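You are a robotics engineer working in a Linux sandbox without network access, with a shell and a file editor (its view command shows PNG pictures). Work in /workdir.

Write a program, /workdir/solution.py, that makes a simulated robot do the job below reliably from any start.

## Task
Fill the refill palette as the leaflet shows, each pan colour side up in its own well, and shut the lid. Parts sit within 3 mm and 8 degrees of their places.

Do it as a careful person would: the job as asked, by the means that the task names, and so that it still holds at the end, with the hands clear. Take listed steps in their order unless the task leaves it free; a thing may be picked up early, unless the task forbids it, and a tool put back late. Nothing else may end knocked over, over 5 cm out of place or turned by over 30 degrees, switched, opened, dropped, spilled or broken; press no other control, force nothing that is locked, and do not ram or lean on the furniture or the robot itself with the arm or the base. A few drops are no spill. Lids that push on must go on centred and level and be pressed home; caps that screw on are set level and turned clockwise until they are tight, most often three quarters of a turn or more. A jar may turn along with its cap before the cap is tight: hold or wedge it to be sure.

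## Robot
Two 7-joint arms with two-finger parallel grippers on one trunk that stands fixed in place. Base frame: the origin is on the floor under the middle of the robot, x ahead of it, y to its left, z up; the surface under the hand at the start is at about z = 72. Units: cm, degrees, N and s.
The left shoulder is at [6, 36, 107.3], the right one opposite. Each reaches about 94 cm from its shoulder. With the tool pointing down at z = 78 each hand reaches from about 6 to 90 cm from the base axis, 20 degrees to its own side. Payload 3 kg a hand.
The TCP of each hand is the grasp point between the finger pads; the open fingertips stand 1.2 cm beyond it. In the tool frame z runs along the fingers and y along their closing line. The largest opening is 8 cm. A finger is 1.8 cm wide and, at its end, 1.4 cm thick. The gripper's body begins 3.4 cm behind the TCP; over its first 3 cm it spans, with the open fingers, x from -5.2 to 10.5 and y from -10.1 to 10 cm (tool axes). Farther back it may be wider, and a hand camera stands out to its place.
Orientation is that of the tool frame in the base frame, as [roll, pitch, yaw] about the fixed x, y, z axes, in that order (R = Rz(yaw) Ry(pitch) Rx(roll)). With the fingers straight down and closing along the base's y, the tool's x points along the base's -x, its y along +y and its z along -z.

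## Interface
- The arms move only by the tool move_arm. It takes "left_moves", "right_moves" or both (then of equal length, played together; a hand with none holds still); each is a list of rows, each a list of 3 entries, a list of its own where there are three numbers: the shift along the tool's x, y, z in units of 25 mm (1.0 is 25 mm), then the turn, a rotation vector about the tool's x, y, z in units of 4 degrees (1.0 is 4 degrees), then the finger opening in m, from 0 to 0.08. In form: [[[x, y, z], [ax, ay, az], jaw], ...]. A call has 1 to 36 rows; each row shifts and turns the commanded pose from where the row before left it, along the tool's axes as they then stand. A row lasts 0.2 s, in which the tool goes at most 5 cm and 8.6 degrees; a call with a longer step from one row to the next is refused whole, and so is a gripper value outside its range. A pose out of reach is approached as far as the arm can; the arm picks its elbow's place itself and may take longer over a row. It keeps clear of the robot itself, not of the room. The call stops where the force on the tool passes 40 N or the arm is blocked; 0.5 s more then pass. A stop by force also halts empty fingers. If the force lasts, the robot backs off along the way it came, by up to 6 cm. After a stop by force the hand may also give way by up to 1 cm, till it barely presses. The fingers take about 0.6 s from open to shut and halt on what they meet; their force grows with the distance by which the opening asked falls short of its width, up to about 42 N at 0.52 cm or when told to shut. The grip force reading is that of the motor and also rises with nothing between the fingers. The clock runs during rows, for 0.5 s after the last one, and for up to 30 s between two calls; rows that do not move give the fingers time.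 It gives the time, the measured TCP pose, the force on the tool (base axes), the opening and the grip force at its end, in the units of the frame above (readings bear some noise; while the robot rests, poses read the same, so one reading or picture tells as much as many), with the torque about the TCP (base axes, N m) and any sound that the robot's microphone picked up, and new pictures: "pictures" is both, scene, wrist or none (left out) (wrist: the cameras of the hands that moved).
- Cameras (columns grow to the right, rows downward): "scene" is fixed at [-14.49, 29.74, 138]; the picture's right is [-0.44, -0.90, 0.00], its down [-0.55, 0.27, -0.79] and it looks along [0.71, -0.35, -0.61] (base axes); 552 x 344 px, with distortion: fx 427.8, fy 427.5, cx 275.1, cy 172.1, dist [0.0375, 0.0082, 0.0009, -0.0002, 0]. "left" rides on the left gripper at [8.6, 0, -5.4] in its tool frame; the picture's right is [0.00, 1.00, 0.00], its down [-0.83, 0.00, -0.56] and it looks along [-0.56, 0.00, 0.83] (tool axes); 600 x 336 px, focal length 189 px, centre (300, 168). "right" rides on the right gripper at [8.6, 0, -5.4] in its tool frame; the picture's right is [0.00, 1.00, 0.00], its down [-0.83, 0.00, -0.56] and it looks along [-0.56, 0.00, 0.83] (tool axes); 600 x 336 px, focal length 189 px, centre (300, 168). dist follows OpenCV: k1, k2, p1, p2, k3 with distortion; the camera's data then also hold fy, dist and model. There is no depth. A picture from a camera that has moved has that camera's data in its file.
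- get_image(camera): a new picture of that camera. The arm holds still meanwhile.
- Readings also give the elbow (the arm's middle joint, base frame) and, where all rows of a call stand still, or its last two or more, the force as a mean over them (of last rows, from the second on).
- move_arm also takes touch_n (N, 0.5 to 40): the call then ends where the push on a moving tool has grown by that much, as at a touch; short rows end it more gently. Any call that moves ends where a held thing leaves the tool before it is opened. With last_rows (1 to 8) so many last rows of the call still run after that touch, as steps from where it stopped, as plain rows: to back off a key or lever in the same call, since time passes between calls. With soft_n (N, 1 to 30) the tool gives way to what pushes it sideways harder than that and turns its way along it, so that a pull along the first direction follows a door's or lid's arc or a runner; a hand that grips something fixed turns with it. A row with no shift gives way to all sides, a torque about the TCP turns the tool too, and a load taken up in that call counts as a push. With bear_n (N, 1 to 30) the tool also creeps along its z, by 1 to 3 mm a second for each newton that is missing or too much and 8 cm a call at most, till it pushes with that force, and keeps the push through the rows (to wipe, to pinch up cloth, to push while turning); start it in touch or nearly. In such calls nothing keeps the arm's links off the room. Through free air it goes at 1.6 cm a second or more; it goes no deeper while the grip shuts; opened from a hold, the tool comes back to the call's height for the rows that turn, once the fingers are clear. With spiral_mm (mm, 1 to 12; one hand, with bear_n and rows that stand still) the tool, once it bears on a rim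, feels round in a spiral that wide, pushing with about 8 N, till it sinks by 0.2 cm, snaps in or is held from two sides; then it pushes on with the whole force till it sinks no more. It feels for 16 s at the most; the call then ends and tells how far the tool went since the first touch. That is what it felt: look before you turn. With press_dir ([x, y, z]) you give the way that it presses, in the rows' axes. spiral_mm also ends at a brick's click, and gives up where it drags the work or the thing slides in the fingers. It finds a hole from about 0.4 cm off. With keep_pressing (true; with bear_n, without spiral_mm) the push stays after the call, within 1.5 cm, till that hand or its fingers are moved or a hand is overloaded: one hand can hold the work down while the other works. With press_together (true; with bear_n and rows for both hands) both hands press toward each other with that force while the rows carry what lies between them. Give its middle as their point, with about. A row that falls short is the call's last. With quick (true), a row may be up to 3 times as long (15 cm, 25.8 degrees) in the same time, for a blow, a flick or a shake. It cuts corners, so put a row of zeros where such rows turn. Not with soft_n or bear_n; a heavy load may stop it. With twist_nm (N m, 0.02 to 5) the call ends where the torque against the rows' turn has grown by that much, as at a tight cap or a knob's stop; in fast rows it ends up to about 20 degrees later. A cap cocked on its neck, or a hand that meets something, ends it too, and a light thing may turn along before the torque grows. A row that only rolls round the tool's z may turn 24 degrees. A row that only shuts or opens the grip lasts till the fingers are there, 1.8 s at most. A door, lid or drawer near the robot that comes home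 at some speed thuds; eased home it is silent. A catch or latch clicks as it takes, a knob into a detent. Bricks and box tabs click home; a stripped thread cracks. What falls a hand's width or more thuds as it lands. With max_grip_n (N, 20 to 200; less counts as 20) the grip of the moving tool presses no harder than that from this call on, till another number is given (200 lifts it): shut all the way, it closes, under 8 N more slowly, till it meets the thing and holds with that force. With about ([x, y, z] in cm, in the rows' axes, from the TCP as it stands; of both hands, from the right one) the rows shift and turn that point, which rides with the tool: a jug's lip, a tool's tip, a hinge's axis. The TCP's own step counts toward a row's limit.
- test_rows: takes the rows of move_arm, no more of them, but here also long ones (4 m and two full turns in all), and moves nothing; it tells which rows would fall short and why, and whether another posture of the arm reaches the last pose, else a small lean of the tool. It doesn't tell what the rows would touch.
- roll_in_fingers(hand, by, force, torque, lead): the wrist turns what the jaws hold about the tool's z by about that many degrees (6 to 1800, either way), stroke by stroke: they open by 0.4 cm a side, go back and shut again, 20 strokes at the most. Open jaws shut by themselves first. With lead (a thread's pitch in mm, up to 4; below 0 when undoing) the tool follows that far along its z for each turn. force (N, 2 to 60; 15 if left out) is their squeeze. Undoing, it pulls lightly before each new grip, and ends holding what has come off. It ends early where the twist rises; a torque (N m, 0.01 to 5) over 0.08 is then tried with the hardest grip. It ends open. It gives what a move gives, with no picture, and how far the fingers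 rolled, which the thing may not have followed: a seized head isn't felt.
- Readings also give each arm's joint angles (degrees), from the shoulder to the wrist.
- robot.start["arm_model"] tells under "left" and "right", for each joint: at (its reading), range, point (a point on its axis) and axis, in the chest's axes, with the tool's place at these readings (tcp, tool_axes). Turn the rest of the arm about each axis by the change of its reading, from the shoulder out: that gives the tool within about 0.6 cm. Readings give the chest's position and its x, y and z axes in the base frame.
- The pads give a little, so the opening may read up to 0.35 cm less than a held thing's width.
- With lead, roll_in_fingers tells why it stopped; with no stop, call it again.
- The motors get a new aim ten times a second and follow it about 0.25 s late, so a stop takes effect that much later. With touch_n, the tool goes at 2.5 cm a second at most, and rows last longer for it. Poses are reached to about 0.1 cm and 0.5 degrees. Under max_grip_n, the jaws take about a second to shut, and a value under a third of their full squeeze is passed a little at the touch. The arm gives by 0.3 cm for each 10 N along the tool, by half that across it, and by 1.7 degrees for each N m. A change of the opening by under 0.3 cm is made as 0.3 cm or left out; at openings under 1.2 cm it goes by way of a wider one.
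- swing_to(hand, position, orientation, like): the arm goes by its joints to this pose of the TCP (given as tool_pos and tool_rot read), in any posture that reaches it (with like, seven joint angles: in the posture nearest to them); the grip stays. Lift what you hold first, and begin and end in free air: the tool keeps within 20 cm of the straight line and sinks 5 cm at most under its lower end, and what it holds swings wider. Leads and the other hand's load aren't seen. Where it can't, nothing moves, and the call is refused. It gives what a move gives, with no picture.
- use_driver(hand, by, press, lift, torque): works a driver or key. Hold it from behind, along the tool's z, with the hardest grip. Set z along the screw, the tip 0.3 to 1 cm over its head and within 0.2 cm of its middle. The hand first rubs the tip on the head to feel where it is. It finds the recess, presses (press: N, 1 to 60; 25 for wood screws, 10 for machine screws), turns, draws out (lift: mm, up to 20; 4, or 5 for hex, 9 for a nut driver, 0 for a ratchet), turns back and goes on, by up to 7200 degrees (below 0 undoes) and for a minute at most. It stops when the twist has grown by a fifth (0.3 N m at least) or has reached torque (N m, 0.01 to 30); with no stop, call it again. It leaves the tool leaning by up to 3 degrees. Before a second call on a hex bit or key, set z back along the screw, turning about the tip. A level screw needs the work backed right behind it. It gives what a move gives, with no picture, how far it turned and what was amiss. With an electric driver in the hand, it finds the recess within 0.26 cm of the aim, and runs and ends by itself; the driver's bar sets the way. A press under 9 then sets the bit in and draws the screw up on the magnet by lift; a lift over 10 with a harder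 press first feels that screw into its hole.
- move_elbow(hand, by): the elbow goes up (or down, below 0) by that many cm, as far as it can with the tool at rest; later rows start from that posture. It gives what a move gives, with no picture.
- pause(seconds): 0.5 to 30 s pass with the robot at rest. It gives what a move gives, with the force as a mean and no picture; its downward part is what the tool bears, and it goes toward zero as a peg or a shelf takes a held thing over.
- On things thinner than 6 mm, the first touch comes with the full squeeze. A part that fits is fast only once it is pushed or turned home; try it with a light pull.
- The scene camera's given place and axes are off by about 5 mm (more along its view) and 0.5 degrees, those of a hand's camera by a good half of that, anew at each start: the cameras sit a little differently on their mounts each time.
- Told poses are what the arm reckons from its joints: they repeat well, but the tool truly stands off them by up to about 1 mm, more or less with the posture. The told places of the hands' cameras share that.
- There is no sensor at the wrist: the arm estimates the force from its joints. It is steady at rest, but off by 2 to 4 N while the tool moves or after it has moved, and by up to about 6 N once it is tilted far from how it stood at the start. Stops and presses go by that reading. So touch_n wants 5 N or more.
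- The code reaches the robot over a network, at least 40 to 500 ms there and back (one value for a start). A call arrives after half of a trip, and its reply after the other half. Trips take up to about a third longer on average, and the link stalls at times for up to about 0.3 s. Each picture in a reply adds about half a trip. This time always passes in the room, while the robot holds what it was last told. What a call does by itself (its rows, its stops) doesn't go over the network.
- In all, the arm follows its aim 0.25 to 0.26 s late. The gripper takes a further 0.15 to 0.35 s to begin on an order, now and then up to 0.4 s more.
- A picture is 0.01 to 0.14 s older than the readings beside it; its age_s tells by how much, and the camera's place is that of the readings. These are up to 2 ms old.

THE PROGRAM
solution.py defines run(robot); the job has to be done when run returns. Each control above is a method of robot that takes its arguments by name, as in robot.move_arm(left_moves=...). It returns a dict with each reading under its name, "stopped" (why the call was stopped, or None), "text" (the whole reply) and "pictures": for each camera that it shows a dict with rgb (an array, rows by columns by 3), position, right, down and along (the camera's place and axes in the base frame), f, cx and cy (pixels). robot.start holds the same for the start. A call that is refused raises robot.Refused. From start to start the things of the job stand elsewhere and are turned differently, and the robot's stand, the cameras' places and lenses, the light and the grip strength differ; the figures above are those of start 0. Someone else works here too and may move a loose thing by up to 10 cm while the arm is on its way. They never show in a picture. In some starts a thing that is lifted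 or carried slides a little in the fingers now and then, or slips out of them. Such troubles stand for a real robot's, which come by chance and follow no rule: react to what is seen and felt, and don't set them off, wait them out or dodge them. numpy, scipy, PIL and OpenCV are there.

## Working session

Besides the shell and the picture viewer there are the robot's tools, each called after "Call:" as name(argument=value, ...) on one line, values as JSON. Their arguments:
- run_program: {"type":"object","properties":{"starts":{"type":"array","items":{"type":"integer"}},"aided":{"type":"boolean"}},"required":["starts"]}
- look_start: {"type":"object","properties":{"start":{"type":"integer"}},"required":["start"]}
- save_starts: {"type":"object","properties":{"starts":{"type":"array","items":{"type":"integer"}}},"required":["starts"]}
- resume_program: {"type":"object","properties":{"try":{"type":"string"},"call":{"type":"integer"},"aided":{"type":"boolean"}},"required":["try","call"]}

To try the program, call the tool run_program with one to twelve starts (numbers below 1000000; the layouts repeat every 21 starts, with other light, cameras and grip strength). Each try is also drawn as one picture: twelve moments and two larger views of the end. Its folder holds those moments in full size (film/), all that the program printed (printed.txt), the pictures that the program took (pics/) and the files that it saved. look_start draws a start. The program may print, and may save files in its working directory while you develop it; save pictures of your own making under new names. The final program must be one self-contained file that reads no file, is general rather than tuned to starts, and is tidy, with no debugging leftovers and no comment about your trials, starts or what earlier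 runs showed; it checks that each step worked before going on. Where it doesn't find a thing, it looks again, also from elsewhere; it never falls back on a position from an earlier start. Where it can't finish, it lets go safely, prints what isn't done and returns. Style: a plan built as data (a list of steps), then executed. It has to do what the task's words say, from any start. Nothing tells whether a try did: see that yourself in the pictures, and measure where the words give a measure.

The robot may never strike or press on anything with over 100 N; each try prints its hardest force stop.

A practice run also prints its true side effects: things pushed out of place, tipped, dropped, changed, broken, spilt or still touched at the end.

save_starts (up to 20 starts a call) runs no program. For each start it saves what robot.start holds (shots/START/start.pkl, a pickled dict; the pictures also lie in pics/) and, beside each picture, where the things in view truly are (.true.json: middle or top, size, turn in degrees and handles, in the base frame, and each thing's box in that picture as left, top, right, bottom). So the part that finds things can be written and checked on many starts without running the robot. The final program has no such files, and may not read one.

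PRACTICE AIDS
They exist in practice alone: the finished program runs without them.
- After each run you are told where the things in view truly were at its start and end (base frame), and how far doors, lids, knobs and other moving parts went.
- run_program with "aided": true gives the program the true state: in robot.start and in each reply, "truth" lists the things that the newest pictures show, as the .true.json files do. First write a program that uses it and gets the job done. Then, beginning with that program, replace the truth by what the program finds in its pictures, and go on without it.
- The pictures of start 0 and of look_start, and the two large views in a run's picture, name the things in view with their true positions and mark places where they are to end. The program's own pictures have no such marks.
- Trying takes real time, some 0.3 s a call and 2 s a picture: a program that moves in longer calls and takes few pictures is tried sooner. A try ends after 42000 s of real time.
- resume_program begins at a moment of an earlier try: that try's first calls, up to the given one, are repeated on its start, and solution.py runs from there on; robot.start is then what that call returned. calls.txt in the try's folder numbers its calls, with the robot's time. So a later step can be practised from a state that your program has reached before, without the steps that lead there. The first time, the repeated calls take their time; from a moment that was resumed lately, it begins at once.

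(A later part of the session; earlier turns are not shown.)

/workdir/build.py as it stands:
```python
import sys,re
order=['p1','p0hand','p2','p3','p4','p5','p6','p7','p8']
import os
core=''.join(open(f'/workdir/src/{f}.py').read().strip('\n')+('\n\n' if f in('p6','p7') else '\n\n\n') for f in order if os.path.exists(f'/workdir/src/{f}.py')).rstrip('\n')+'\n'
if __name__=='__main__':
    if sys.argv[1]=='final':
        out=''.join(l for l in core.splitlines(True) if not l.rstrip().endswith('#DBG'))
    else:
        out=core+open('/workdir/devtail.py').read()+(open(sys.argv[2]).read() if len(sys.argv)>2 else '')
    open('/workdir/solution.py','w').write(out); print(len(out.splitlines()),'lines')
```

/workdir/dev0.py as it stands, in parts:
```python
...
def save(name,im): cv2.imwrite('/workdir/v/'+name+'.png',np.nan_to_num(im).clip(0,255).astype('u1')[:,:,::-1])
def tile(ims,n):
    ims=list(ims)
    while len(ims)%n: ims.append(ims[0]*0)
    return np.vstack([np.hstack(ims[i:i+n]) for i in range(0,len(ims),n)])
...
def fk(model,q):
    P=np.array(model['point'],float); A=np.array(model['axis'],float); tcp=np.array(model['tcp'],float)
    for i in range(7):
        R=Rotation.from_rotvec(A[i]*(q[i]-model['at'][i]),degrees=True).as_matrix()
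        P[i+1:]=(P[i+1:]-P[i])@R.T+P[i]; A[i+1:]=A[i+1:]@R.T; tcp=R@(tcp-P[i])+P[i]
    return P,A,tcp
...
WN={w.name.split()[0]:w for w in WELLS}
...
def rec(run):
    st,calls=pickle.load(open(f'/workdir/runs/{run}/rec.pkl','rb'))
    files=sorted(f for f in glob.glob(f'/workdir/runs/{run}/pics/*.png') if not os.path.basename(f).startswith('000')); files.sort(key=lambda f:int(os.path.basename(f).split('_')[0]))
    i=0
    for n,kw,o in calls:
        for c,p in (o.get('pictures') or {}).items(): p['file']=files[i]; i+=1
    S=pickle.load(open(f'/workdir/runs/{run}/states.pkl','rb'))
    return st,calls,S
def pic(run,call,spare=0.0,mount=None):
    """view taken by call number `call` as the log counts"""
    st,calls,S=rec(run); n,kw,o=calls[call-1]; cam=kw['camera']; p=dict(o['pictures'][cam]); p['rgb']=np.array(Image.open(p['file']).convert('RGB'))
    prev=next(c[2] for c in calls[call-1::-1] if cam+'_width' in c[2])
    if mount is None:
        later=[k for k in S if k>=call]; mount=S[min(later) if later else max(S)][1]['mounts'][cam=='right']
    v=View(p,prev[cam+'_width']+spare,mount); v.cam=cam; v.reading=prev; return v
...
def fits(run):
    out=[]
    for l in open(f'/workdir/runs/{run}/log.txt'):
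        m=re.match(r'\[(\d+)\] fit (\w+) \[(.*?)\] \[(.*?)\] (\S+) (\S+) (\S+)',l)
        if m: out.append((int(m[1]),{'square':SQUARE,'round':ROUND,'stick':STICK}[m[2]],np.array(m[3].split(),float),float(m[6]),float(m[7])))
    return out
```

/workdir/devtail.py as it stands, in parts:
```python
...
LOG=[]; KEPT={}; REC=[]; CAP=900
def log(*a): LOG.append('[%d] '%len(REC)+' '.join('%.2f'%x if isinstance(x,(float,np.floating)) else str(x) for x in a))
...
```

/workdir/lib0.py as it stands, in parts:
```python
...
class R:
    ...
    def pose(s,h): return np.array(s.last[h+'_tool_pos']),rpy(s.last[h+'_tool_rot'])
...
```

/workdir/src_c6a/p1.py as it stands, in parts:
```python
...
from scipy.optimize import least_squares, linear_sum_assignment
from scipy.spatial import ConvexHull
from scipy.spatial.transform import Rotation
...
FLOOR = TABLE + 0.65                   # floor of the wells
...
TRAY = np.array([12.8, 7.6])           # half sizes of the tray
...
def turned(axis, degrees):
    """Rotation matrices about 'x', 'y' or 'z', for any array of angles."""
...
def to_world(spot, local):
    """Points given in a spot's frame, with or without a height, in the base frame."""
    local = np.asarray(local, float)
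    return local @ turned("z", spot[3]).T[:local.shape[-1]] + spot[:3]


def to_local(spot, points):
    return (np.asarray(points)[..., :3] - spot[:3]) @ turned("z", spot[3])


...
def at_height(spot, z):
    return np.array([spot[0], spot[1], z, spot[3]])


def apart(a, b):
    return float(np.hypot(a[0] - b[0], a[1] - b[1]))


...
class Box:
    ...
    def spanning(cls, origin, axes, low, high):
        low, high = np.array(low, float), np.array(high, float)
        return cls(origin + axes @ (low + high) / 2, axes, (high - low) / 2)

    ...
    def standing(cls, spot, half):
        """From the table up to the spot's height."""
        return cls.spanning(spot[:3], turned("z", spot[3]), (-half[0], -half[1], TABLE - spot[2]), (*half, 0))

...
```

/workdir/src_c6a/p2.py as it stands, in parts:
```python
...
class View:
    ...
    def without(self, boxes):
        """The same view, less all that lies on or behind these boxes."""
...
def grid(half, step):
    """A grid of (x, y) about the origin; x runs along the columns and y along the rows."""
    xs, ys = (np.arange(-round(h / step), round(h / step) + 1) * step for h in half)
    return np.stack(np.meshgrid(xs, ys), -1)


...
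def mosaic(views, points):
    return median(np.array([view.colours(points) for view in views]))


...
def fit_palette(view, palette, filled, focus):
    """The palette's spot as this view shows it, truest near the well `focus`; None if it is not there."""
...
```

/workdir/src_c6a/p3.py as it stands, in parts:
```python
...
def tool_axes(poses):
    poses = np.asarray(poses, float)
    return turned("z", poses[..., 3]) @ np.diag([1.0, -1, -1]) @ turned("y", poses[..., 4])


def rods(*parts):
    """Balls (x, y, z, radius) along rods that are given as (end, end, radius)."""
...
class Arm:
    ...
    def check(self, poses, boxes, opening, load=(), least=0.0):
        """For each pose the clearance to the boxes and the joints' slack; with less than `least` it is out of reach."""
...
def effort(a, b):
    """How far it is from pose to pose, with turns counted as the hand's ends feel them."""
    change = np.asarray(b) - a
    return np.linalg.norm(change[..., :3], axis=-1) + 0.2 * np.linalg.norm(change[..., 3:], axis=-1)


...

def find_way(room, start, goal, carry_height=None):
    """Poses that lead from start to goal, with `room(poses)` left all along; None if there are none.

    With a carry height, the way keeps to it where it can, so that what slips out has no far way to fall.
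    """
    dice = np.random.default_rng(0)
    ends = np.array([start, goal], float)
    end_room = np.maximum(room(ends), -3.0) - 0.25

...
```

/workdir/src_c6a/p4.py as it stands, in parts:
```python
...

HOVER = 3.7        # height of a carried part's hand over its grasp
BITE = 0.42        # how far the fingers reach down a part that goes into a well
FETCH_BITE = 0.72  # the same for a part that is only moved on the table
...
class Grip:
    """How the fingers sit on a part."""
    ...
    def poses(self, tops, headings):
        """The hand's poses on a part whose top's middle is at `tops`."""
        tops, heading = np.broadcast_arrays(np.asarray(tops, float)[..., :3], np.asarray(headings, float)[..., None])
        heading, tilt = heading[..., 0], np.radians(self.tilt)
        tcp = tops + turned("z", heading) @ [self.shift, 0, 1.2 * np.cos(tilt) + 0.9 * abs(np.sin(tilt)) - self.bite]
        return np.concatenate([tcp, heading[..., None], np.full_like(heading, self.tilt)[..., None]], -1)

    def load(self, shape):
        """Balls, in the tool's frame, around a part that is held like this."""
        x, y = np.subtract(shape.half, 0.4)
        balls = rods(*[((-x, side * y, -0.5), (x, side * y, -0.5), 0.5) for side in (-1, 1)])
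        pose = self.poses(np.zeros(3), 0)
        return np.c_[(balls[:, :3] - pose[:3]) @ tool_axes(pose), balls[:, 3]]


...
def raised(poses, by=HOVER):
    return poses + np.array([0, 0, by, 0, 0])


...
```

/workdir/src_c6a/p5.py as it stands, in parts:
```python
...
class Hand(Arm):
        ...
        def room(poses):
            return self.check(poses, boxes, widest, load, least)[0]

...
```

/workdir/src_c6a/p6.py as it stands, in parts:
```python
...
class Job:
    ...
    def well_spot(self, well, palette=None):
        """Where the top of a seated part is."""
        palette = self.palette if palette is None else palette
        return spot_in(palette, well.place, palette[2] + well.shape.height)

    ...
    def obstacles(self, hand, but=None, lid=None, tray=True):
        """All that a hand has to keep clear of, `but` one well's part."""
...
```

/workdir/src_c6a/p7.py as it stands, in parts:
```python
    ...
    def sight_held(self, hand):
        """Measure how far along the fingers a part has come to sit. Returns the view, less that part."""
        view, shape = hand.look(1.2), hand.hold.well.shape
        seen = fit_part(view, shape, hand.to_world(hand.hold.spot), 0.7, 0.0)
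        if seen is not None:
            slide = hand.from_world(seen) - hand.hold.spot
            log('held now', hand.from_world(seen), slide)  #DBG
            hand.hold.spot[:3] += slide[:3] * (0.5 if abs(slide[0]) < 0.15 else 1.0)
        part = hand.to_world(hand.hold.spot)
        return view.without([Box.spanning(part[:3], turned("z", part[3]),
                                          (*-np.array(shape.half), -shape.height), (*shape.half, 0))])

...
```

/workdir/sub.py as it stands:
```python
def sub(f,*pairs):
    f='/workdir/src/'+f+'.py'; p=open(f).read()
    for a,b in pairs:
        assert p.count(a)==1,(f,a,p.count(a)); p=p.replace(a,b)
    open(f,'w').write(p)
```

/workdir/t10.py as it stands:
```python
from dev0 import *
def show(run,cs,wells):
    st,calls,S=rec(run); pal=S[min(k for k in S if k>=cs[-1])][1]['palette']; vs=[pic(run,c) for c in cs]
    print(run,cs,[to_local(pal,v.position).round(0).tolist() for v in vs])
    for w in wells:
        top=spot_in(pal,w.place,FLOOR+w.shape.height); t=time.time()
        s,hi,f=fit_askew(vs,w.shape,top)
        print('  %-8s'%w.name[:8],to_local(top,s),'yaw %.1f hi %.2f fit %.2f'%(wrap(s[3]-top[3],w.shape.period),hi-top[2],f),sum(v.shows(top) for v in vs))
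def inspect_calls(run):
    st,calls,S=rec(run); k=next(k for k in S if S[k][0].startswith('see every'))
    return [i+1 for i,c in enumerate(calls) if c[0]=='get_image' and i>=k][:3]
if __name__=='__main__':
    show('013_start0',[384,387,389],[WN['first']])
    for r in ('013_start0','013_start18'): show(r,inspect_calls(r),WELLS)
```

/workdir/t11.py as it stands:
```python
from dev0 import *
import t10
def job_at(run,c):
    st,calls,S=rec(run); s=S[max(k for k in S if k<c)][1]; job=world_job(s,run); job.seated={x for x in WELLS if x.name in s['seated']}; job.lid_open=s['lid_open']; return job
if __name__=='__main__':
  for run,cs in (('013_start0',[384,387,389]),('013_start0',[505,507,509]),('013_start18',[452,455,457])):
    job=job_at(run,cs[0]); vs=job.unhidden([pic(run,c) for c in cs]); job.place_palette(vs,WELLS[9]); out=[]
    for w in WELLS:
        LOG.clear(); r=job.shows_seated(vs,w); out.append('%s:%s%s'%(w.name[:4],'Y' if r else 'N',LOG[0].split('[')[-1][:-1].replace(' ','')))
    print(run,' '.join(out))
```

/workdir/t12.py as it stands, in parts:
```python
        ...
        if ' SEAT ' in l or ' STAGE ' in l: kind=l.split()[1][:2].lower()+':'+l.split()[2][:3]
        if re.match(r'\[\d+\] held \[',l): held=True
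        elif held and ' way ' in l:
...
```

View /workdir/v/a.png

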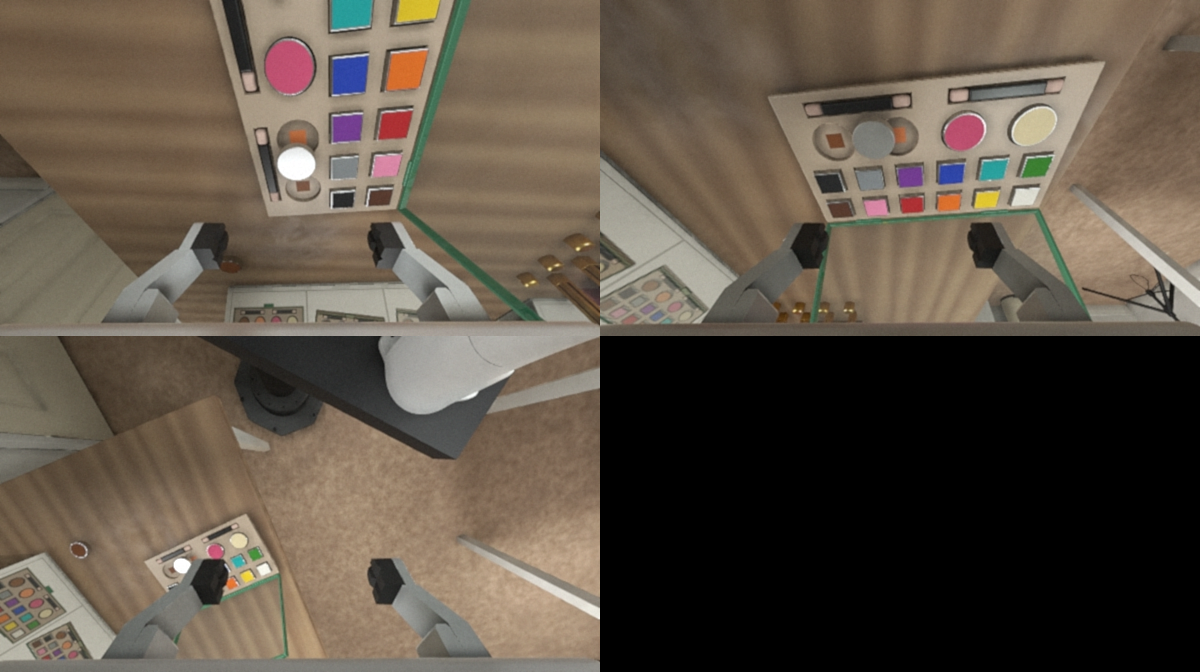

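```bash
cd /workdir && cat > t13.py <<'E'
from dev0 import *
from t11 import job_at
from scipy.sparse import coo_matrix
from scipy.sparse.csgraph import dijkstra
def cases(runs):
    for run in runs:
        L=open(f'runs/{run}/log.txt').read().splitlines(); lid=None; held=False; moved={}
        for l in L:
            c=int(l[1:l.index(']')]) if l[0]=='[' and l[1].isdigit() else None
            if ' STEP ' in l: moved={}; lid=None
            if ' lid now ' in l: lid=float(l.split()[-1])
            if ' SEAT ' in l or ' STAGE ' in l:
                g=Grip(*map(float,re.search(r'tilt=(\S+), shift=(\S+), bite=(\S+)\)',l).groups())); w=WN[l.split()[2]]; h=' right ' in l
                a,b=[np.array(x.split(),float) for x in re.findall(r'\[([-\d. ]+)\]',l)[1:3]]; kind=l.split()[1]
            if re.match(r'\[\d+\] held \[',l): held=True
            elif held and ' way ' in l:
                way=np.array(eval(l.split(' way ')[1])); held=False
                if way[:,2].max()>80:
                    job=job_at(run,c); job.lid=lid or job.lid; job.loose.update(moved)
                    yield run,c,job,job.hands[h],w,g,a,b,way
                if kind=='STAGE': moved[w]=np.r_[b[:2],72+w.shape.height,b[3]]
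def load0(g,shape):
    x,y=shape.half; balls=rods(*[((-x,s*y,-0.45),(x,s*y,-0.45),0.0) for s in (-1,1)]); pose=g.poses(np.zeros(3),0)
    return np.c_[(balls[:,:3]-pose[:3])@tool_axes(pose),balls[:,3]]
if __name__=='__main__':
  for run,c,job,hand,w,g,a,b,way in cases(sys.argv[1:]):
    boxes=job.obstacles(hand,w); ld=load0(g,w.shape); t=time.time(); out=[]
    for lift,tilts in ((2.7,(g.tilt,0,20,40)),(6,(g.tilt,0,20,40))):
        xs=np.arange(24,96,2.5); ys=np.arange(-40,56,2.5); hs=np.arange(-90,400,15); ts=np.unique(tilts)
        G=np.stack(np.meshgrid(xs,ys,[a[2]+lift],hs,ts,indexing='ij'),-1)[:,:,0]; P=G.reshape(-1,5)
        r=np.concatenate([hand.check(p,boxes,2.6,ld)[0] for p in np.array_split(P,200)]).reshape(G.shape[:-1])
        for m in (1.5,0.8):
            lab,n=ndimage.label(r>m); lab=lab.ravel(); ok=lab>0
            la,lb=[set(lab[ok][effort(P[ok],raised(e,lift))<4.5]) for e in (a,b)]
            out.append(bool(la&lb))
    print(run,c,w.name[:6],hand.name,'tilt',g.tilt,'lid',round(job.lid),to_local(job.palette,a)[:2].round(),to_local(job.palette,b)[:2].round(),'rise',round(way[:,2].max()-77.5),out,'%.0fs'%(time.time()-t),len(P),flush=True)
E
timeout 560 python t13.py 013_start0 013_start18 014_start1 014_start3 014_start7 014_start9
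```

```text
013_start0 100 orange left tilt 0.0 lid 55 [-4. 20.] [  1. -12.] rise 14 [True, True, True, True] 12s 111969
013_start0 418 highli right tilt 0.0 lid 112 [ 8. 24.] [-9. -3.] rise 20 [True, True, True, True] 13s 111969
013_start0 436 rose b left tilt 0.0 lid 112 [-5. 26.] [-3. -3.] rise 20 [True, True, True, True] 10s 111969
013_start0 467 bronze left tilt 6.0 lid 112 [14. 18.] [ 9. -3.] rise 14 [True, True, True, True] 12s 149292
013_start0 480 bronze left tilt 6.0 lid 112 [14. 18.] [ 9. -3.] rise 15 [True, True, True, True] 11s 149292
013_start0 495 bronze left tilt -4.0 lid 112 [14. 19.] [ 9. -3.] rise 8 [True, True, True, True] 12s 149292
014_start1 104 orange right tilt 0.0 lid 55 [ 0. 15.] [ -9. -14.] rise 20 [True, True, True, True] 15s 111969
014_start1 121 pink p left tilt 0.0 lid 55 [-6. 19.] [ -1. -13.] rise 14 [True, True, True, True] 12s 111969
014_start1 132 bronze left tilt 0.0 lid 55 [ 9. 16.] [-17. -14.] rise 14 [True, True, True, True] 13s 111969
014_start3 200 green  left tilt 0.0 lid 57 [-4. 17.] [20. -4.] rise 14 [True, True, True, True] 11s 111969
014_start3 249 red pa left tilt -8.0 lid 110 [-13.  22.] [2. 5.] rise 15 [False, True, True, True] 14s 149292
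014_start3 268 pink p right tilt -4.0 lid 110 [20. 29.] [6. 5.] rise 15 [True, True, True, True] 20s 149292
014_start3 285 brown  right tilt -8.0 lid 110 [ 4. 24.] [10.  5.] rise 15 [True, True, True, True] 20s 149292
014_start3 337 blue p right tilt 0.0 lid 110 [10. 26.] [-2.  1.] rise 14 [True, True, True, True] 13s 111969
014_start3 425 grey p right tilt 0.0 lid 110 [15. 24.] [6. 1.] rise 20 [True, True, True, True] 13s 111969
014_start3 441 black  right tilt 0.0 lid 110 [19. 19.] [10.  1.] rise 9 [True, True, True, True] 12s 111969
014_start7 81 pink p left tilt -10.0 lid 54 [21. 12.] [ 16. -13.] rise 14 [True, True, True, True] 16s 149292
014_start7 126 blue p left tilt 0.0 lid 54 [16. 15.] [  8. -13.] rise 14 [True, True, True, True] 12s 111969
014_start7 149 white  left tilt -8.0 lid 112 [-4. 27.] [-10.   5.] rise 21 [True, True, True, True] 17s 149292
014_start7 162 yellow left tilt -4.0 lid 112 [ 8. 28.] [-6.  5.] rise 6 [True, True, True, True] 17s 149292
014_start7 181 yellow left tilt -4.0 lid 112 [ 8. 28.] [-6.  5.] rise 15 [True, True, True, True] 17s 149292
014_start7 263 red pa left tilt -4.0 lid 112 [ 7. 28.] [2. 5.] rise 15 [True, True, True, True] 16s 149292
014_start7 307 brown  left tilt -8.0 lid 112 [ 3. 33.] [10.  5.] rise 20 [True, True, True, True] 16s 149292
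014_start7 340 teal p left tilt 0.0 lid 112 [14. 21.] [-6.  1.] rise 14 [True, True, True, True] 11s 111969
014_start7 390 grey p left tilt 0.0 lid 112 [-7. 35.] [6. 1.] rise 20 [True, True, True, True] 11s 111969
014_start7 451 black  left tilt 0.0 lid 112 [ 2. 26.] [10.  1.] rise 15 [True, True, True, True] 11s 111969Traceback (most recent call last):
  File "/workdir/t13.py", line 26, in <module>
    for run,c,job,hand,w,g,a,b,way in cases(sys.argv[1:]):
                                      ~~~~~^^^^^^^^^^^^^^
  File "/workdir/t13.py", line 9, in cases
    c=int(l[1:l.index(']')]) if l[0]=='[' and l[1].isdigit() else None
                                ~^^^
IndexError: string index out of range
```

```bash
cd /workdir && sed -i "s/if l\[0\]=='\[' and l\[1\].isdigit()/if l[:1]=='[' and l[1].isdigit()/" t13.py && cat t8.py | head -30; python - <<'E'
from dev0 import *
for run in ('013_start0','014_start1','014_start3','014_start7','014_start9'):
    st,calls,S=rec(run); out=[]; prev={}
    for i,(n,kw,o) in enumerate(calls):
        if n=='swing_to':
            h=kw['hand']; q0=np.array(prev[h+'_joint angles']); q1=np.array(o[h+'_joint angles']); m=st['arm_model'][h]
            d=fk(m,(q0+q1)/2)[2]-(fk(m,q0)[2]+fk(m,q1)[2])/2
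            out.append('%s z%.0f d%.2f,%.2f'%('H' if prev[h+'_grasp_force']>10 and prev[h+'_width']>0.5 else '-',prev[h+'_tool_pos'][2],np.hypot(*d[:2]),d[2]))
        if 'left_width' in o: prev=o
    print(run,len(out),' | '.join(o for o in out if 'z7' in o or o[0]=='H'))
E
```

```text
from dev0 import *
W=pickle.load(open('v/worlds3.pkl','rb')); rng=np.random.default_rng(0)
for k in map(int,sys.argv[1:]):
    job=world_job(W[k]); out=[]; T=[]
    for well in WELLS:
        if well not in job.loose: continue
        m=job.direct_move(well,job.loose[well],job.seatings(well))
        if not m: continue
        h=m.hand; V=job.vantages(h,job.palette,(17,21)); op=opening_for(well.shape)
        for a,b,load,w in ((raised(m.source),raised(m.target),m.grip.load(well.shape),2.6),(V[rng.integers(len(V))],raised(m.source),(),8.0),(raised(m.target),h.rest,(),8.0)):
            B=job.obstacles(h,well if len(load) else None); least=min(h.check([a,b],[],w)[1].min()-2,0); t=time.time()
            way=find_way(lambda p:h.check(p,B,w,load,least)[0],a,b,min(a[2],b[2]) if len(load) else None); T.append(time.time()-t)
            if way is None: out.append('FAIL(%s %s %s)'%(well.name,a,b))
            elif len(load): out.append('%d:%.0f'%(len(way),max(p[2] for p in way)-b[2]))
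    print(k,' '.join(out),'t mean %.1f max %.1f'%(np.mean(T),max(T)),flush=True)
013_start0 33 - z78 d0.02,-0.03 | - z78 d0.12,-0.19 | H z78 d0.43,-0.86 | H z78 d0.71,-1.31 | - z78 d0.15,-0.22 | H z78 d0.23,-0.27 | H z77 d0.43,-0.75 | - z77 d0.26,-0.46 | - z77 d0.23,-0.40 | H z77 d0.53,-0.93 | H z77 d0.09,-0.11 | - z78 d0.64,-1.13 | H z77 d0.33,-0.52 | - z78 d0.28,-0.29
014_start1 43 H z77 d0.07,-0.12 | - z77 d0.05,-0.09 | H z77 d0.12,-0.23 | H z78 d0.26,-0.49 | - z79 d0.87,-1.34 | H z78 d0.02,-0.06 | H z78 d1.20,-1.59 | H z78 d0.17,-0.33 | H z77 d0.17,-0.30 | - z77 d0.05,-0.09 | H z78 d0.09,-0.19 | H z77 d0.25,-0.44 | - z78 d0.14,-0.22 | - z78 d0.02,-0.03
014_start3 23 H z78 d0.00,-0.00 | H z78 d0.30,-0.73 | - z78 d0.22,-0.39 | - z78 d0.01,-0.01 | - z77 d0.19,-0.35 | - z78 d0.05,-0.11 | - z78 d0.58,-1.04 | - z78 d0.17,-0.30
014_start7 58 - z77 d0.26,-0.45 | - z77 d0.09,-0.17 | - z78 d0.30,-0.57 | - z78 d0.13,-0.23 | - z77 d0.09,-0.20 | - z78 d0.19,-0.37 | H z78 d0.44,-0.87 | - z78 d0.10,-0.19 | - z78 d0.10,-0.17 | - z77 d0.29,-0.49
014_start9 12 H z78 d0.30,-0.59
```

```bash
cd /workdir && python - <<'E'
from sub import sub
p=open('src/p3.py').read()
i=p.index('def find_way(')
open('v/oldway.py','w').write(p[i:].replace('def find_way','def old_way'))
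p=p[:i]+'''def scatter(ends, count, rises):
    """Random poses about and between two ends, at these heights over them."""
    dice = np.random.default_rng(0)
    near = dice.integers(2, size=count)
    shares = dice.random((count, 2)) * (dice.random((count, 2)) < 0.5)
    poses = ends[near] + shares[:, [0, 0, 0, 1, 1]] * (ends[1 - near] - ends[near])
    poses[:, :2] += dice.normal(size=(count, 2)) * dice.choice([0, 3, 10, 18, 18], (count, 1))
    poses[:, 2] = np.minimum(poses[:, 2] + dice.choice(rises, count), 116)
    poses[:, 3] += dice.normal(size=count) * dice.choice([0, 0, 30, 60], count)
    return np.unique(poses, axis=0)


def cheapest_chain(nodes, passable, cost):
    """The cheapest chain of nodes from the first to the second; links are tested only when they promise well."""
    links = effort(nodes[:, None], nodes)
    links = links <= np.sort(links, 1)[:, :20][:, -1:]
    links[:2] = True
    a, b = np.nonzero(np.triu(links | links.T, 1))
    costs, tested = cost(nodes[a], nodes[b]), np.zeros(len(a), bool)
    while True:
        graph = csr_matrix((costs, (a, b)), (len(nodes),) * 2)
        (out, back), (_, onward) = dijkstra(graph, directed=False, indices=(0, 1), return_predecessors=True)
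        if np.isinf(out[1]):
            return None
        promise = np.where(tested, np.inf, costs + np.minimum(out[a] + back[b], out[b] + back[a]))
        if promise.min() > out[1] + 1e-6:
            chain = [0]
            while chain[-1] != 1:
                chain.append(onward[chain[-1]])
            return nodes[chain]
        batch = np.argsort(promise)[:50]
        costs[batch[~passable(nodes[a[batch]], nodes[b[batch]])]] = np.inf
        tested[batch] = True


def find_way(room, start, goal, carrying):
    """Poses that lead from start to goal, with `room(poses)` left all along; None if there are none.

    A hand that carries stays low where it can, so that what slips out has no far way to fall.
    """
    ends = np.array([start, goal], float)
    end_room = np.maximum(room(ends), -3.0) - 0.25

    def passable(a, b, margin):
        """For pairs of poses, by halving; only close to an end in a tight place may the way be as tight."""
        a, b = np.broadcast_arrays(np.atleast_2d(a), np.atleast_2d(b))
        free = np.ones(len(a), bool)
        for parts in 2 ** np.arange(1, 9):
            unsure = free & (effort(a, b) > 0.6 * parts)
            if unsure.any():
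                shares = np.arange(1, parts, 2)[:, None] / parts
                poses = (a[unsure, None] + shares * (b - a)[unsure, None]).reshape(-1, 5)
                need = np.minimum((end_room + 0.08 * effort(poses[:, None], ends)).min(1), margin)
                free[unsure] = (room(poses) > need).reshape(-1, len(shares)).all(1)
        return free

    def cost(a, b):
        rise = np.maximum((a[:, 2] + b[:, 2]) / 2 - ends[:, 2].min(), 0)
        return (effort(a, b) + 3) * (1 + carrying * rise)

    if passable(start, goal, 1.5):
        return [goal]
    low, free = (0,), (0, 0, 0, 2, 4, 8, 14, 20, 26)
    for count, rises, margin in [(1200, low, 1.5), (3000, low, 1.0)] * carrying + [(250, free, 1.5), (900, free, 0.7)]:
        nodes = scatter(ends, count, rises)
        nodes = nodes[(room(nodes) > margin + 0.05) & (effort(nodes[:, None], ends).min(1) > 0)]
        chain = cheapest_chain(np.vstack([ends, nodes]), partial(passable, margin=margin), cost)
        if chain is not None:
            way = []
            while len(chain) > 1:
                chain = chain[1 + np.flatnonzero(np.r_[True, passable(chain[0], chain[1:], margin)[1:]])[-1]:]
                way.append(chain[0])
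            return way
    return None
'''
open('src/p3.py','w').write(p)
sub('p1',("from scipy.spatial import ConvexHull","from scipy.sparse import csr_matrix\nfrom scipy.sparse.csgraph import dijkstra\nfrom scipy.spatial import ConvexHull"))
sub('p4',('''HOVER = 3.7        # height of a carried part's hand over its grasp
''','''HOVER = 3.7        # height of an empty hand over its grasp
LIFT = 2.7         # height of a carried part over the table
'''),('''        """Balls, in the tool's frame, around a part that is held like this."""
        x, y = np.subtract(shape.half, 0.4)
        balls = rods(*[((-x, side * y, -0.5), (x, side * y, -0.5), 0.5) for side in (-1, 1)])
''','''        """Points, as balls in the tool's frame, along the sides of a part that is held like this."""
        x, y = shape.half
        balls = rods(*[((-x, side * y, -0.3), (x, side * y, -0.3), 0.0) for side in (-1, 1)])
'''))
E
cat > t14.py <<'E'
from t13 import *
for run,c,job,hand,w,g,a,b,way in cases(sys.argv[1:]):
    boxes=job.obstacles(hand,w); ld=g.load(w.shape); t=time.time(); a=raised(a,LIFT); b=b.copy(); b[2]=a[2]; wd=2*w.shape.half[1]
    least=min(hand.check([a,b],[],wd)[1].min()-2,0)
    y=find_way(lambda p:hand.check(p,boxes,wd,ld,least)[0],a,b,True)
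    print(c,w.name[:4],'FAIL' if y is None else 'n%d rise%.0f len%.0f/%.0f'%(len(y),max(p[2] for p in y)-a[2],sum(effort(p,q) for p,q in zip([a]+y,y)),effort(a,b)),'%.1fs'%(time.time()-t),end=' | ',flush=True)
E
timeout 560 python t14.py 013_start0 013_start18 014_start1 014_start3 014_start7 014_start9
```

```text
100 oran n4 rise0 len77/36 1.6s | 418 high n5 rise0 len72/34 1.1s | 436 rose n6 rise0 len102/30 1.4s | 467 bron n4 rise0 len78/25 1.0s | 480 bron n4 rise0 len78/25 1.0s | 495 bron n5 rise0 len72/25 0.9s | 104 oran n4 rise0 len76/31 1.3s | 121 pink n5 rise0 len81/33 1.6s | 132 bron n5 rise0 len86/41 1.6s | 200 gree n3 rise0 len49/32 0.7s | 249 red  n3 rise0 len63/29 0.9s | 268 pink n2 rise0 len57/34 1.1s | 285 brow n4 rise0 len70/46 1.0s | 337 blue n4 rise0 len68/40 1.5s | 425 grey n4 rise0 len59/30 1.1s | 441 blac n4 rise0 len44/22 0.8s | 81 pink n3 rise0 len50/30 4.6s | 126 blue n3 rise0 len43/29 0.6s | 149 whit n5 rise0 len55/26 0.9s | 162 yell n6 rise0 len70/29 1.4s | 181 yell n5 rise0 len78/29 1.5s | 263 red  n4 rise0 len81/24 1.4s | 307 brow n4 rise0 len108/49 2.1s | 340 teal n7 rise0 len89/32 1.4s | 390 grey n3 rise0 len76/40 1.2s | 451 blac n5 rise0 len90/33 1.3s | 201 pink n4 rise0 len84/34 1.8s | 
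```

```bash
cd /workdir; python - <<'E'
from dev0 import *
import json,glob
for f in sorted(glob.glob('shots/*/pics/*scene*.true.json'))[:1]+sorted(glob.glob('shots/*/*scene*.true.json'))[:1]:
    d=json.load(open(f)); print(f,[ (t.get('name')) for t in (d if isinstance(d,list) else d.get('things',[]))])
W=pickle.load(open('v/worlds3.pkl','rb')); print(list(W)); print(open('vis0.py').read()[:900])
E
```

```text
shots/0/pics/000_scene.true.json ['refill palette', 'white eyeshadow pan', 'yellow eyeshadow pan', 'orange eyeshadow pan', 'red eyeshadow pan', 'pink eyeshadow pan', 'brown eyeshadow pan', 'green eyeshadow pan', 'teal eyeshadow pan', 'blue eyeshadow pan', 'purple eyeshadow pan', 'grey eyeshadow pan', 'black eyeshadow pan', 'highlighter pan', 'rose blush pan', 'peach blush pan']
[0, 1, 2, 3, 4, 6, 7, 9]
import numpy as np, cv2, pickle
def proj(c,P):
    P=np.asarray(P,float); d=P-c['position']; z=d@c['along']; x=d@c['right']/z; y=d@c['down']/z
    if 'dist' in c:
        k1,k2,p1,p2,k3=c['dist']; r2=x*x+y*y; g=1+k1*r2+k2*r2*r2+k3*r2**3
        x,y=x*g+2*p1*x*y+p2*(r2+2*x*x), y*g+p1*(r2+2*y*y)+2*p2*x*y
    return np.stack([c['cx']+c['f']*x,c['cy']+c.get('fy',c['f'])*y],-1),z
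def ortho(c,ctr,yaw,z,w,h,res,off=-0.5):
    u=(np.arange(int(w/res))+.5)*res-w/2; v=h/2-(np.arange(int(h/res))+.5)*res
    U,V=np.meshgrid(u,v); a=np.radians(yaw)
    P=np.stack([ctr[0]+U*np.cos(a)-V*np.sin(a),ctr[1]+U*np.sin(a)+V*np.cos(a),np.full_like(U,z)],-1)
    uv,zz=proj(c,P); uv=uv+off; uv[zz<1]=-99
    return cv2.remap(c['rgb'],uv[...,0].astype('f4'),uv[...,1].astype('f4'),cv2.INTER_CUBIC)
def ray(c,u,v):
    d=c['along']+c['right']*(u-c['cx'])/c['f']+c['down']*(v-c['cy'])/c['f']; return d/np.linalg.norm(d)
```

```bash
cd /workdir && cat > t15.py <<'E'
from t13 import *
ims=[]
for run in sys.argv[1:]:
    st,calls,S=rec(run); cs=[i+1 for i,c in enumerate(calls) if c[0]=='get_image'][:7]; vs=[pic(run,c) for c in cs]
    F=grid((45,60),0.3)+(60,5); im=np.nan_to_num(mosaic(vs,np.dstack([F,np.full(F.shape[:2],72.)]))).clip(0,255).astype('u1')[::-1].copy()
    px=lambda p:(np.stack([(p[...,0]-15)/0.3,(65-p[...,1])/0.3],-1)).astype(np.int32)
    first=True
    for run,c,job,hand,w,g,a,b,way in cases([run]):
        boxes=job.obstacles(hand,w); ld=g.load(w.shape); a=raised(a,LIFT); b=b.copy(); b[2]=a[2]; wd=2*w.shape.half[1]
        least=min(hand.check([a,b],[],wd)[1].min()-2,0)
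        y=find_way(lambda p:hand.check(p,boxes,wd,ld,least)[0],a,b,True)
        cv2.polylines(im,[px(np.array([a]+y))],False,(0,255,255) if hand.side>0 else (255,255,0),1)
        if first:
            corners=to_world(job.palette,TRAY*[(1,1),(1,-1),(-1,1),(-1,-1)])[:,:2]
            cv2.polylines(im,[cv2.convexHull(px(np.vstack([job.safe_places,corners])))],True,(255,0,0),1); first=False
    ims.append(im)
save('a',tile(ims,3))
E
timeout 560 python t15.py 013_start0 013_start18 014_start1 014_start3 014_start7 014_start9
```

```text
(no output)
```

View /workdir/v/a.png

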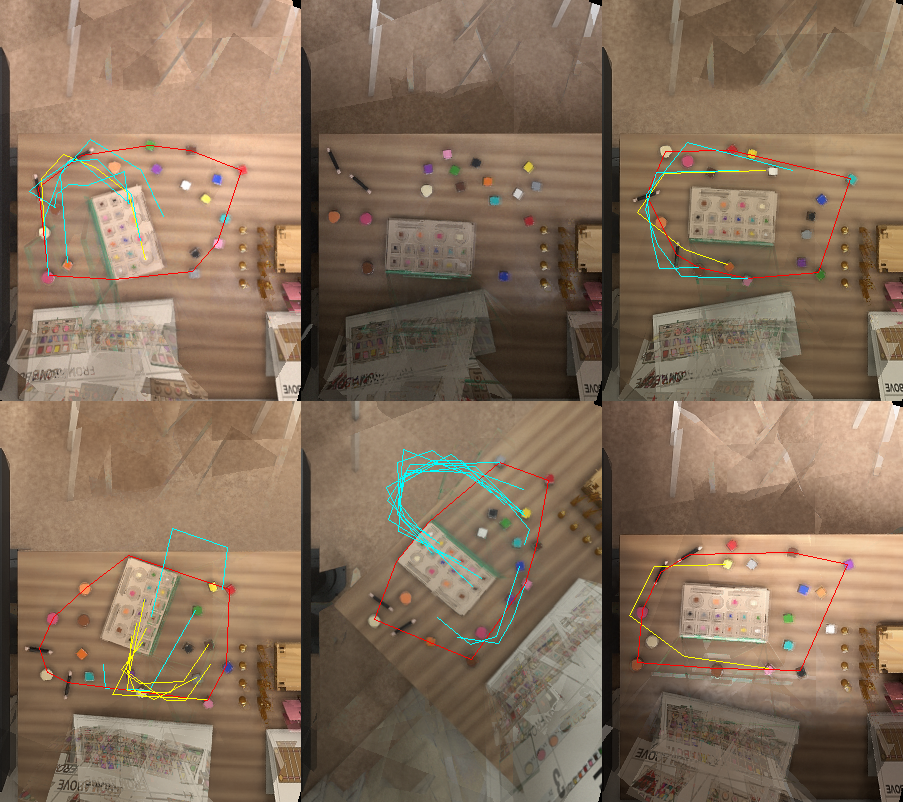

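```bash
cd /workdir && python - <<'E'
import re,glob,numpy as np
rows=[]
for f in sorted(glob.glob('runs/01[0-4]*/log.txt')):
    for l in open(f):
        if re.match(r'\[\d+\] found ',l):
            d=eval(l[l.index('{'):]); c=int(l[1:l.index(']')])
            for k,(s,sc,mm) in d.items(): rows.append((round(mm-sc,2),sc,mm,k,f[5:-8],c))
rows.sort(reverse=True)
print(len(rows)); 
for r in rows[:28]: print(r)
print(np.percentile([r[1] for r in rows],[1,5,25,50]),np.percentile([r[2] for r in rows],[50,75,95,99]))
E
```

```text
584
(0.29, 0.12, 0.41, 'bro', '014_start7', 738)
(0.29, 0.12, 0.41, 'bro', '014_start7', 738)
(0.28, 0.14, 0.42, 'pea', '014_start7', 843)
(0.28, 0.14, 0.42, 'pea', '014_start7', 659)
(0.28, 0.14, 0.42, 'pea', '014_start7', 659)
(0.28, 0.13, 0.41, 'pea', '014_start7', 840)
(0.27, 0.18, 0.45, 'bro', '014_start7', 22)
(0.27, 0.15, 0.42, 'pea', '014_start7', 817)
(0.27, 0.15, 0.42, 'pea', '014_start7', 817)
(0.26, 0.2, 0.46, 'pea', '014_start7', 738)
(0.26, 0.2, 0.46, 'pea', '014_start7', 738)
(0.24, 0.17, 0.41, 'pea', '014_start7', 715)
(0.24, 0.17, 0.41, 'pea', '014_start7', 715)
(0.23, 0.19, 0.42, 'pea', '014_start7', 691)
(0.23, 0.19, 0.42, 'pea', '014_start7', 691)
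(0.23, 0.14, 0.37, 'bro', '012_start7', 22)
(0.14, 0.29, 0.43, 'sec', '010_start18', 889)
(0.11, 0.16, 0.27, 'gre', '013_start0', 21)
(0.06, 0.56, 0.62, 'yel', '014_start9', 20)
(0.03, 0.32, 0.35, 'yel', '013_start0', 21)
(0.01, 0.46, 0.47, 'ora', '014_start9', 20)
(-0.04, 0.5, 0.46, 'ora', '014_start9', 29)
(-0.06, 0.25, 0.19, 'bla', '013_start0', 21)
(-0.07, 0.27, 0.2, 'tea', '010_start18', 20)
(-0.07, 0.22, 0.15, 'ora', '014_start7', 22)
(-0.09, 0.33, 0.24, 'ora', '014_start7', 33)
(-0.1, 0.37, 0.27, 'yel', '012_start7', 33)
(-0.1, 0.34, 0.24, 'yel', '014_start1', 20)
[0.14   0.2815 0.42   0.52  ] [0.08   0.12   0.2485 0.4517]
```

```bash
cd /workdir && cat > t16.py <<'E'
from dev0 import *
from t11 import job_at
for run in sys.argv[1:]:
    L=open(f'runs/{run}/log.txt').read().splitlines(); out=[]; c=None
    for l in L:
        if ' SEAT ' in l: w=WN[l.split()[2]]
        if ' held now ' in l: c=int(l[1:l.index(']')])
        m=re.match(r'\[(\d+)\] palette \[(.*?)\]',l)
        if m and c==int(m[1]):
            pal=at_height(np.array(m[2].split(),float),FLOOR); job=job_at(run,c); v=pic(run,c,1.2); c=None
            tcp=np.array(v.reading[v.cam+'_tool_pos']); top=job.well_spot(w,pal); sh=w.shape
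            box=lambda z:Box.spanning(np.r_[tcp[:2],z],turned('z',top[3]),(*-np.array(sh.half),-sh.height),(*sh.half,0))
            a=fit_palette(v.without([box(tcp[2]-0.78)]),pal,job.seated,w); n1=LOG[-1].split()[-4:-1]
            b=fit_palette(v.without([box(tcp[2]-0.78),Box.standing(at_height(top,FLOOR),(0.6,0.6))]),pal,job.seated,w)
            out.append('%s:%s%s'%(w.name[:3],n1[2][0],'None' if b is None else '%.2f'%apart(job.well_spot(w,a),job.well_spot(w,b))))
    print(run,' '.join(out))
E
python t16.py 013_start0 013_start18 014_start1 014_start3 014_start7
```

```text
013_start0 whi:T0.00 yel:T0.00 ora:T0.00 red:T0.00 pin:T0.00 bro:T0.00 gre:T0.01 tea:T0.00 blu:T0.00 pur:T0.00 gre:T0.01 fir:F0.00 sec:F0.00 hig:T0.00 ros:T0.01 pea:T0.01 bro:T0.02
013_start18 whi:T0.00 yel:T0.00 ora:T0.00 red:T0.00 pin:F0.00 bro:T0.01 gre:T0.00 tea:T0.00 blu:F0.00 pur:T0.00 gre:T0.00 bla:T0.00 fir:F0.00 sec:F0.00 hig:T0.01 ros:T0.01 pea:T0.01 bro:T0.11
014_start1 whi:T0.00 yel:T0.00 ora:T0.00 red:T0.00 pin:T0.00 bro:T0.00 gre:T0.01 tea:T0.00 tea:T0.01 blu:T0.00 pur:T0.00 gre:F0.00 bla:T0.01 fir:F0.00 sec:F0.00 hig:F0.00 ros:T0.00 pea:F0.00 bro:T0.15
014_start3 yel:F0.00 ora:T0.00 red:T0.00 pin:T0.00 gre:T0.00 tea:T0.01 pur:T0.00 fir:F0.00 sec:F0.00 hig:T0.02 ros:T0.03 pea:T0.03 bro:T0.09
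014_start7 red:T0.00 gre:T0.01 blu:T0.00 pur:T0.00 bla:T0.01 fir:F0.00 sec:F0.00 sec:F0.00 ros:T0.02 pea:T0.02 pea:T0.02 bro:T0.01
```

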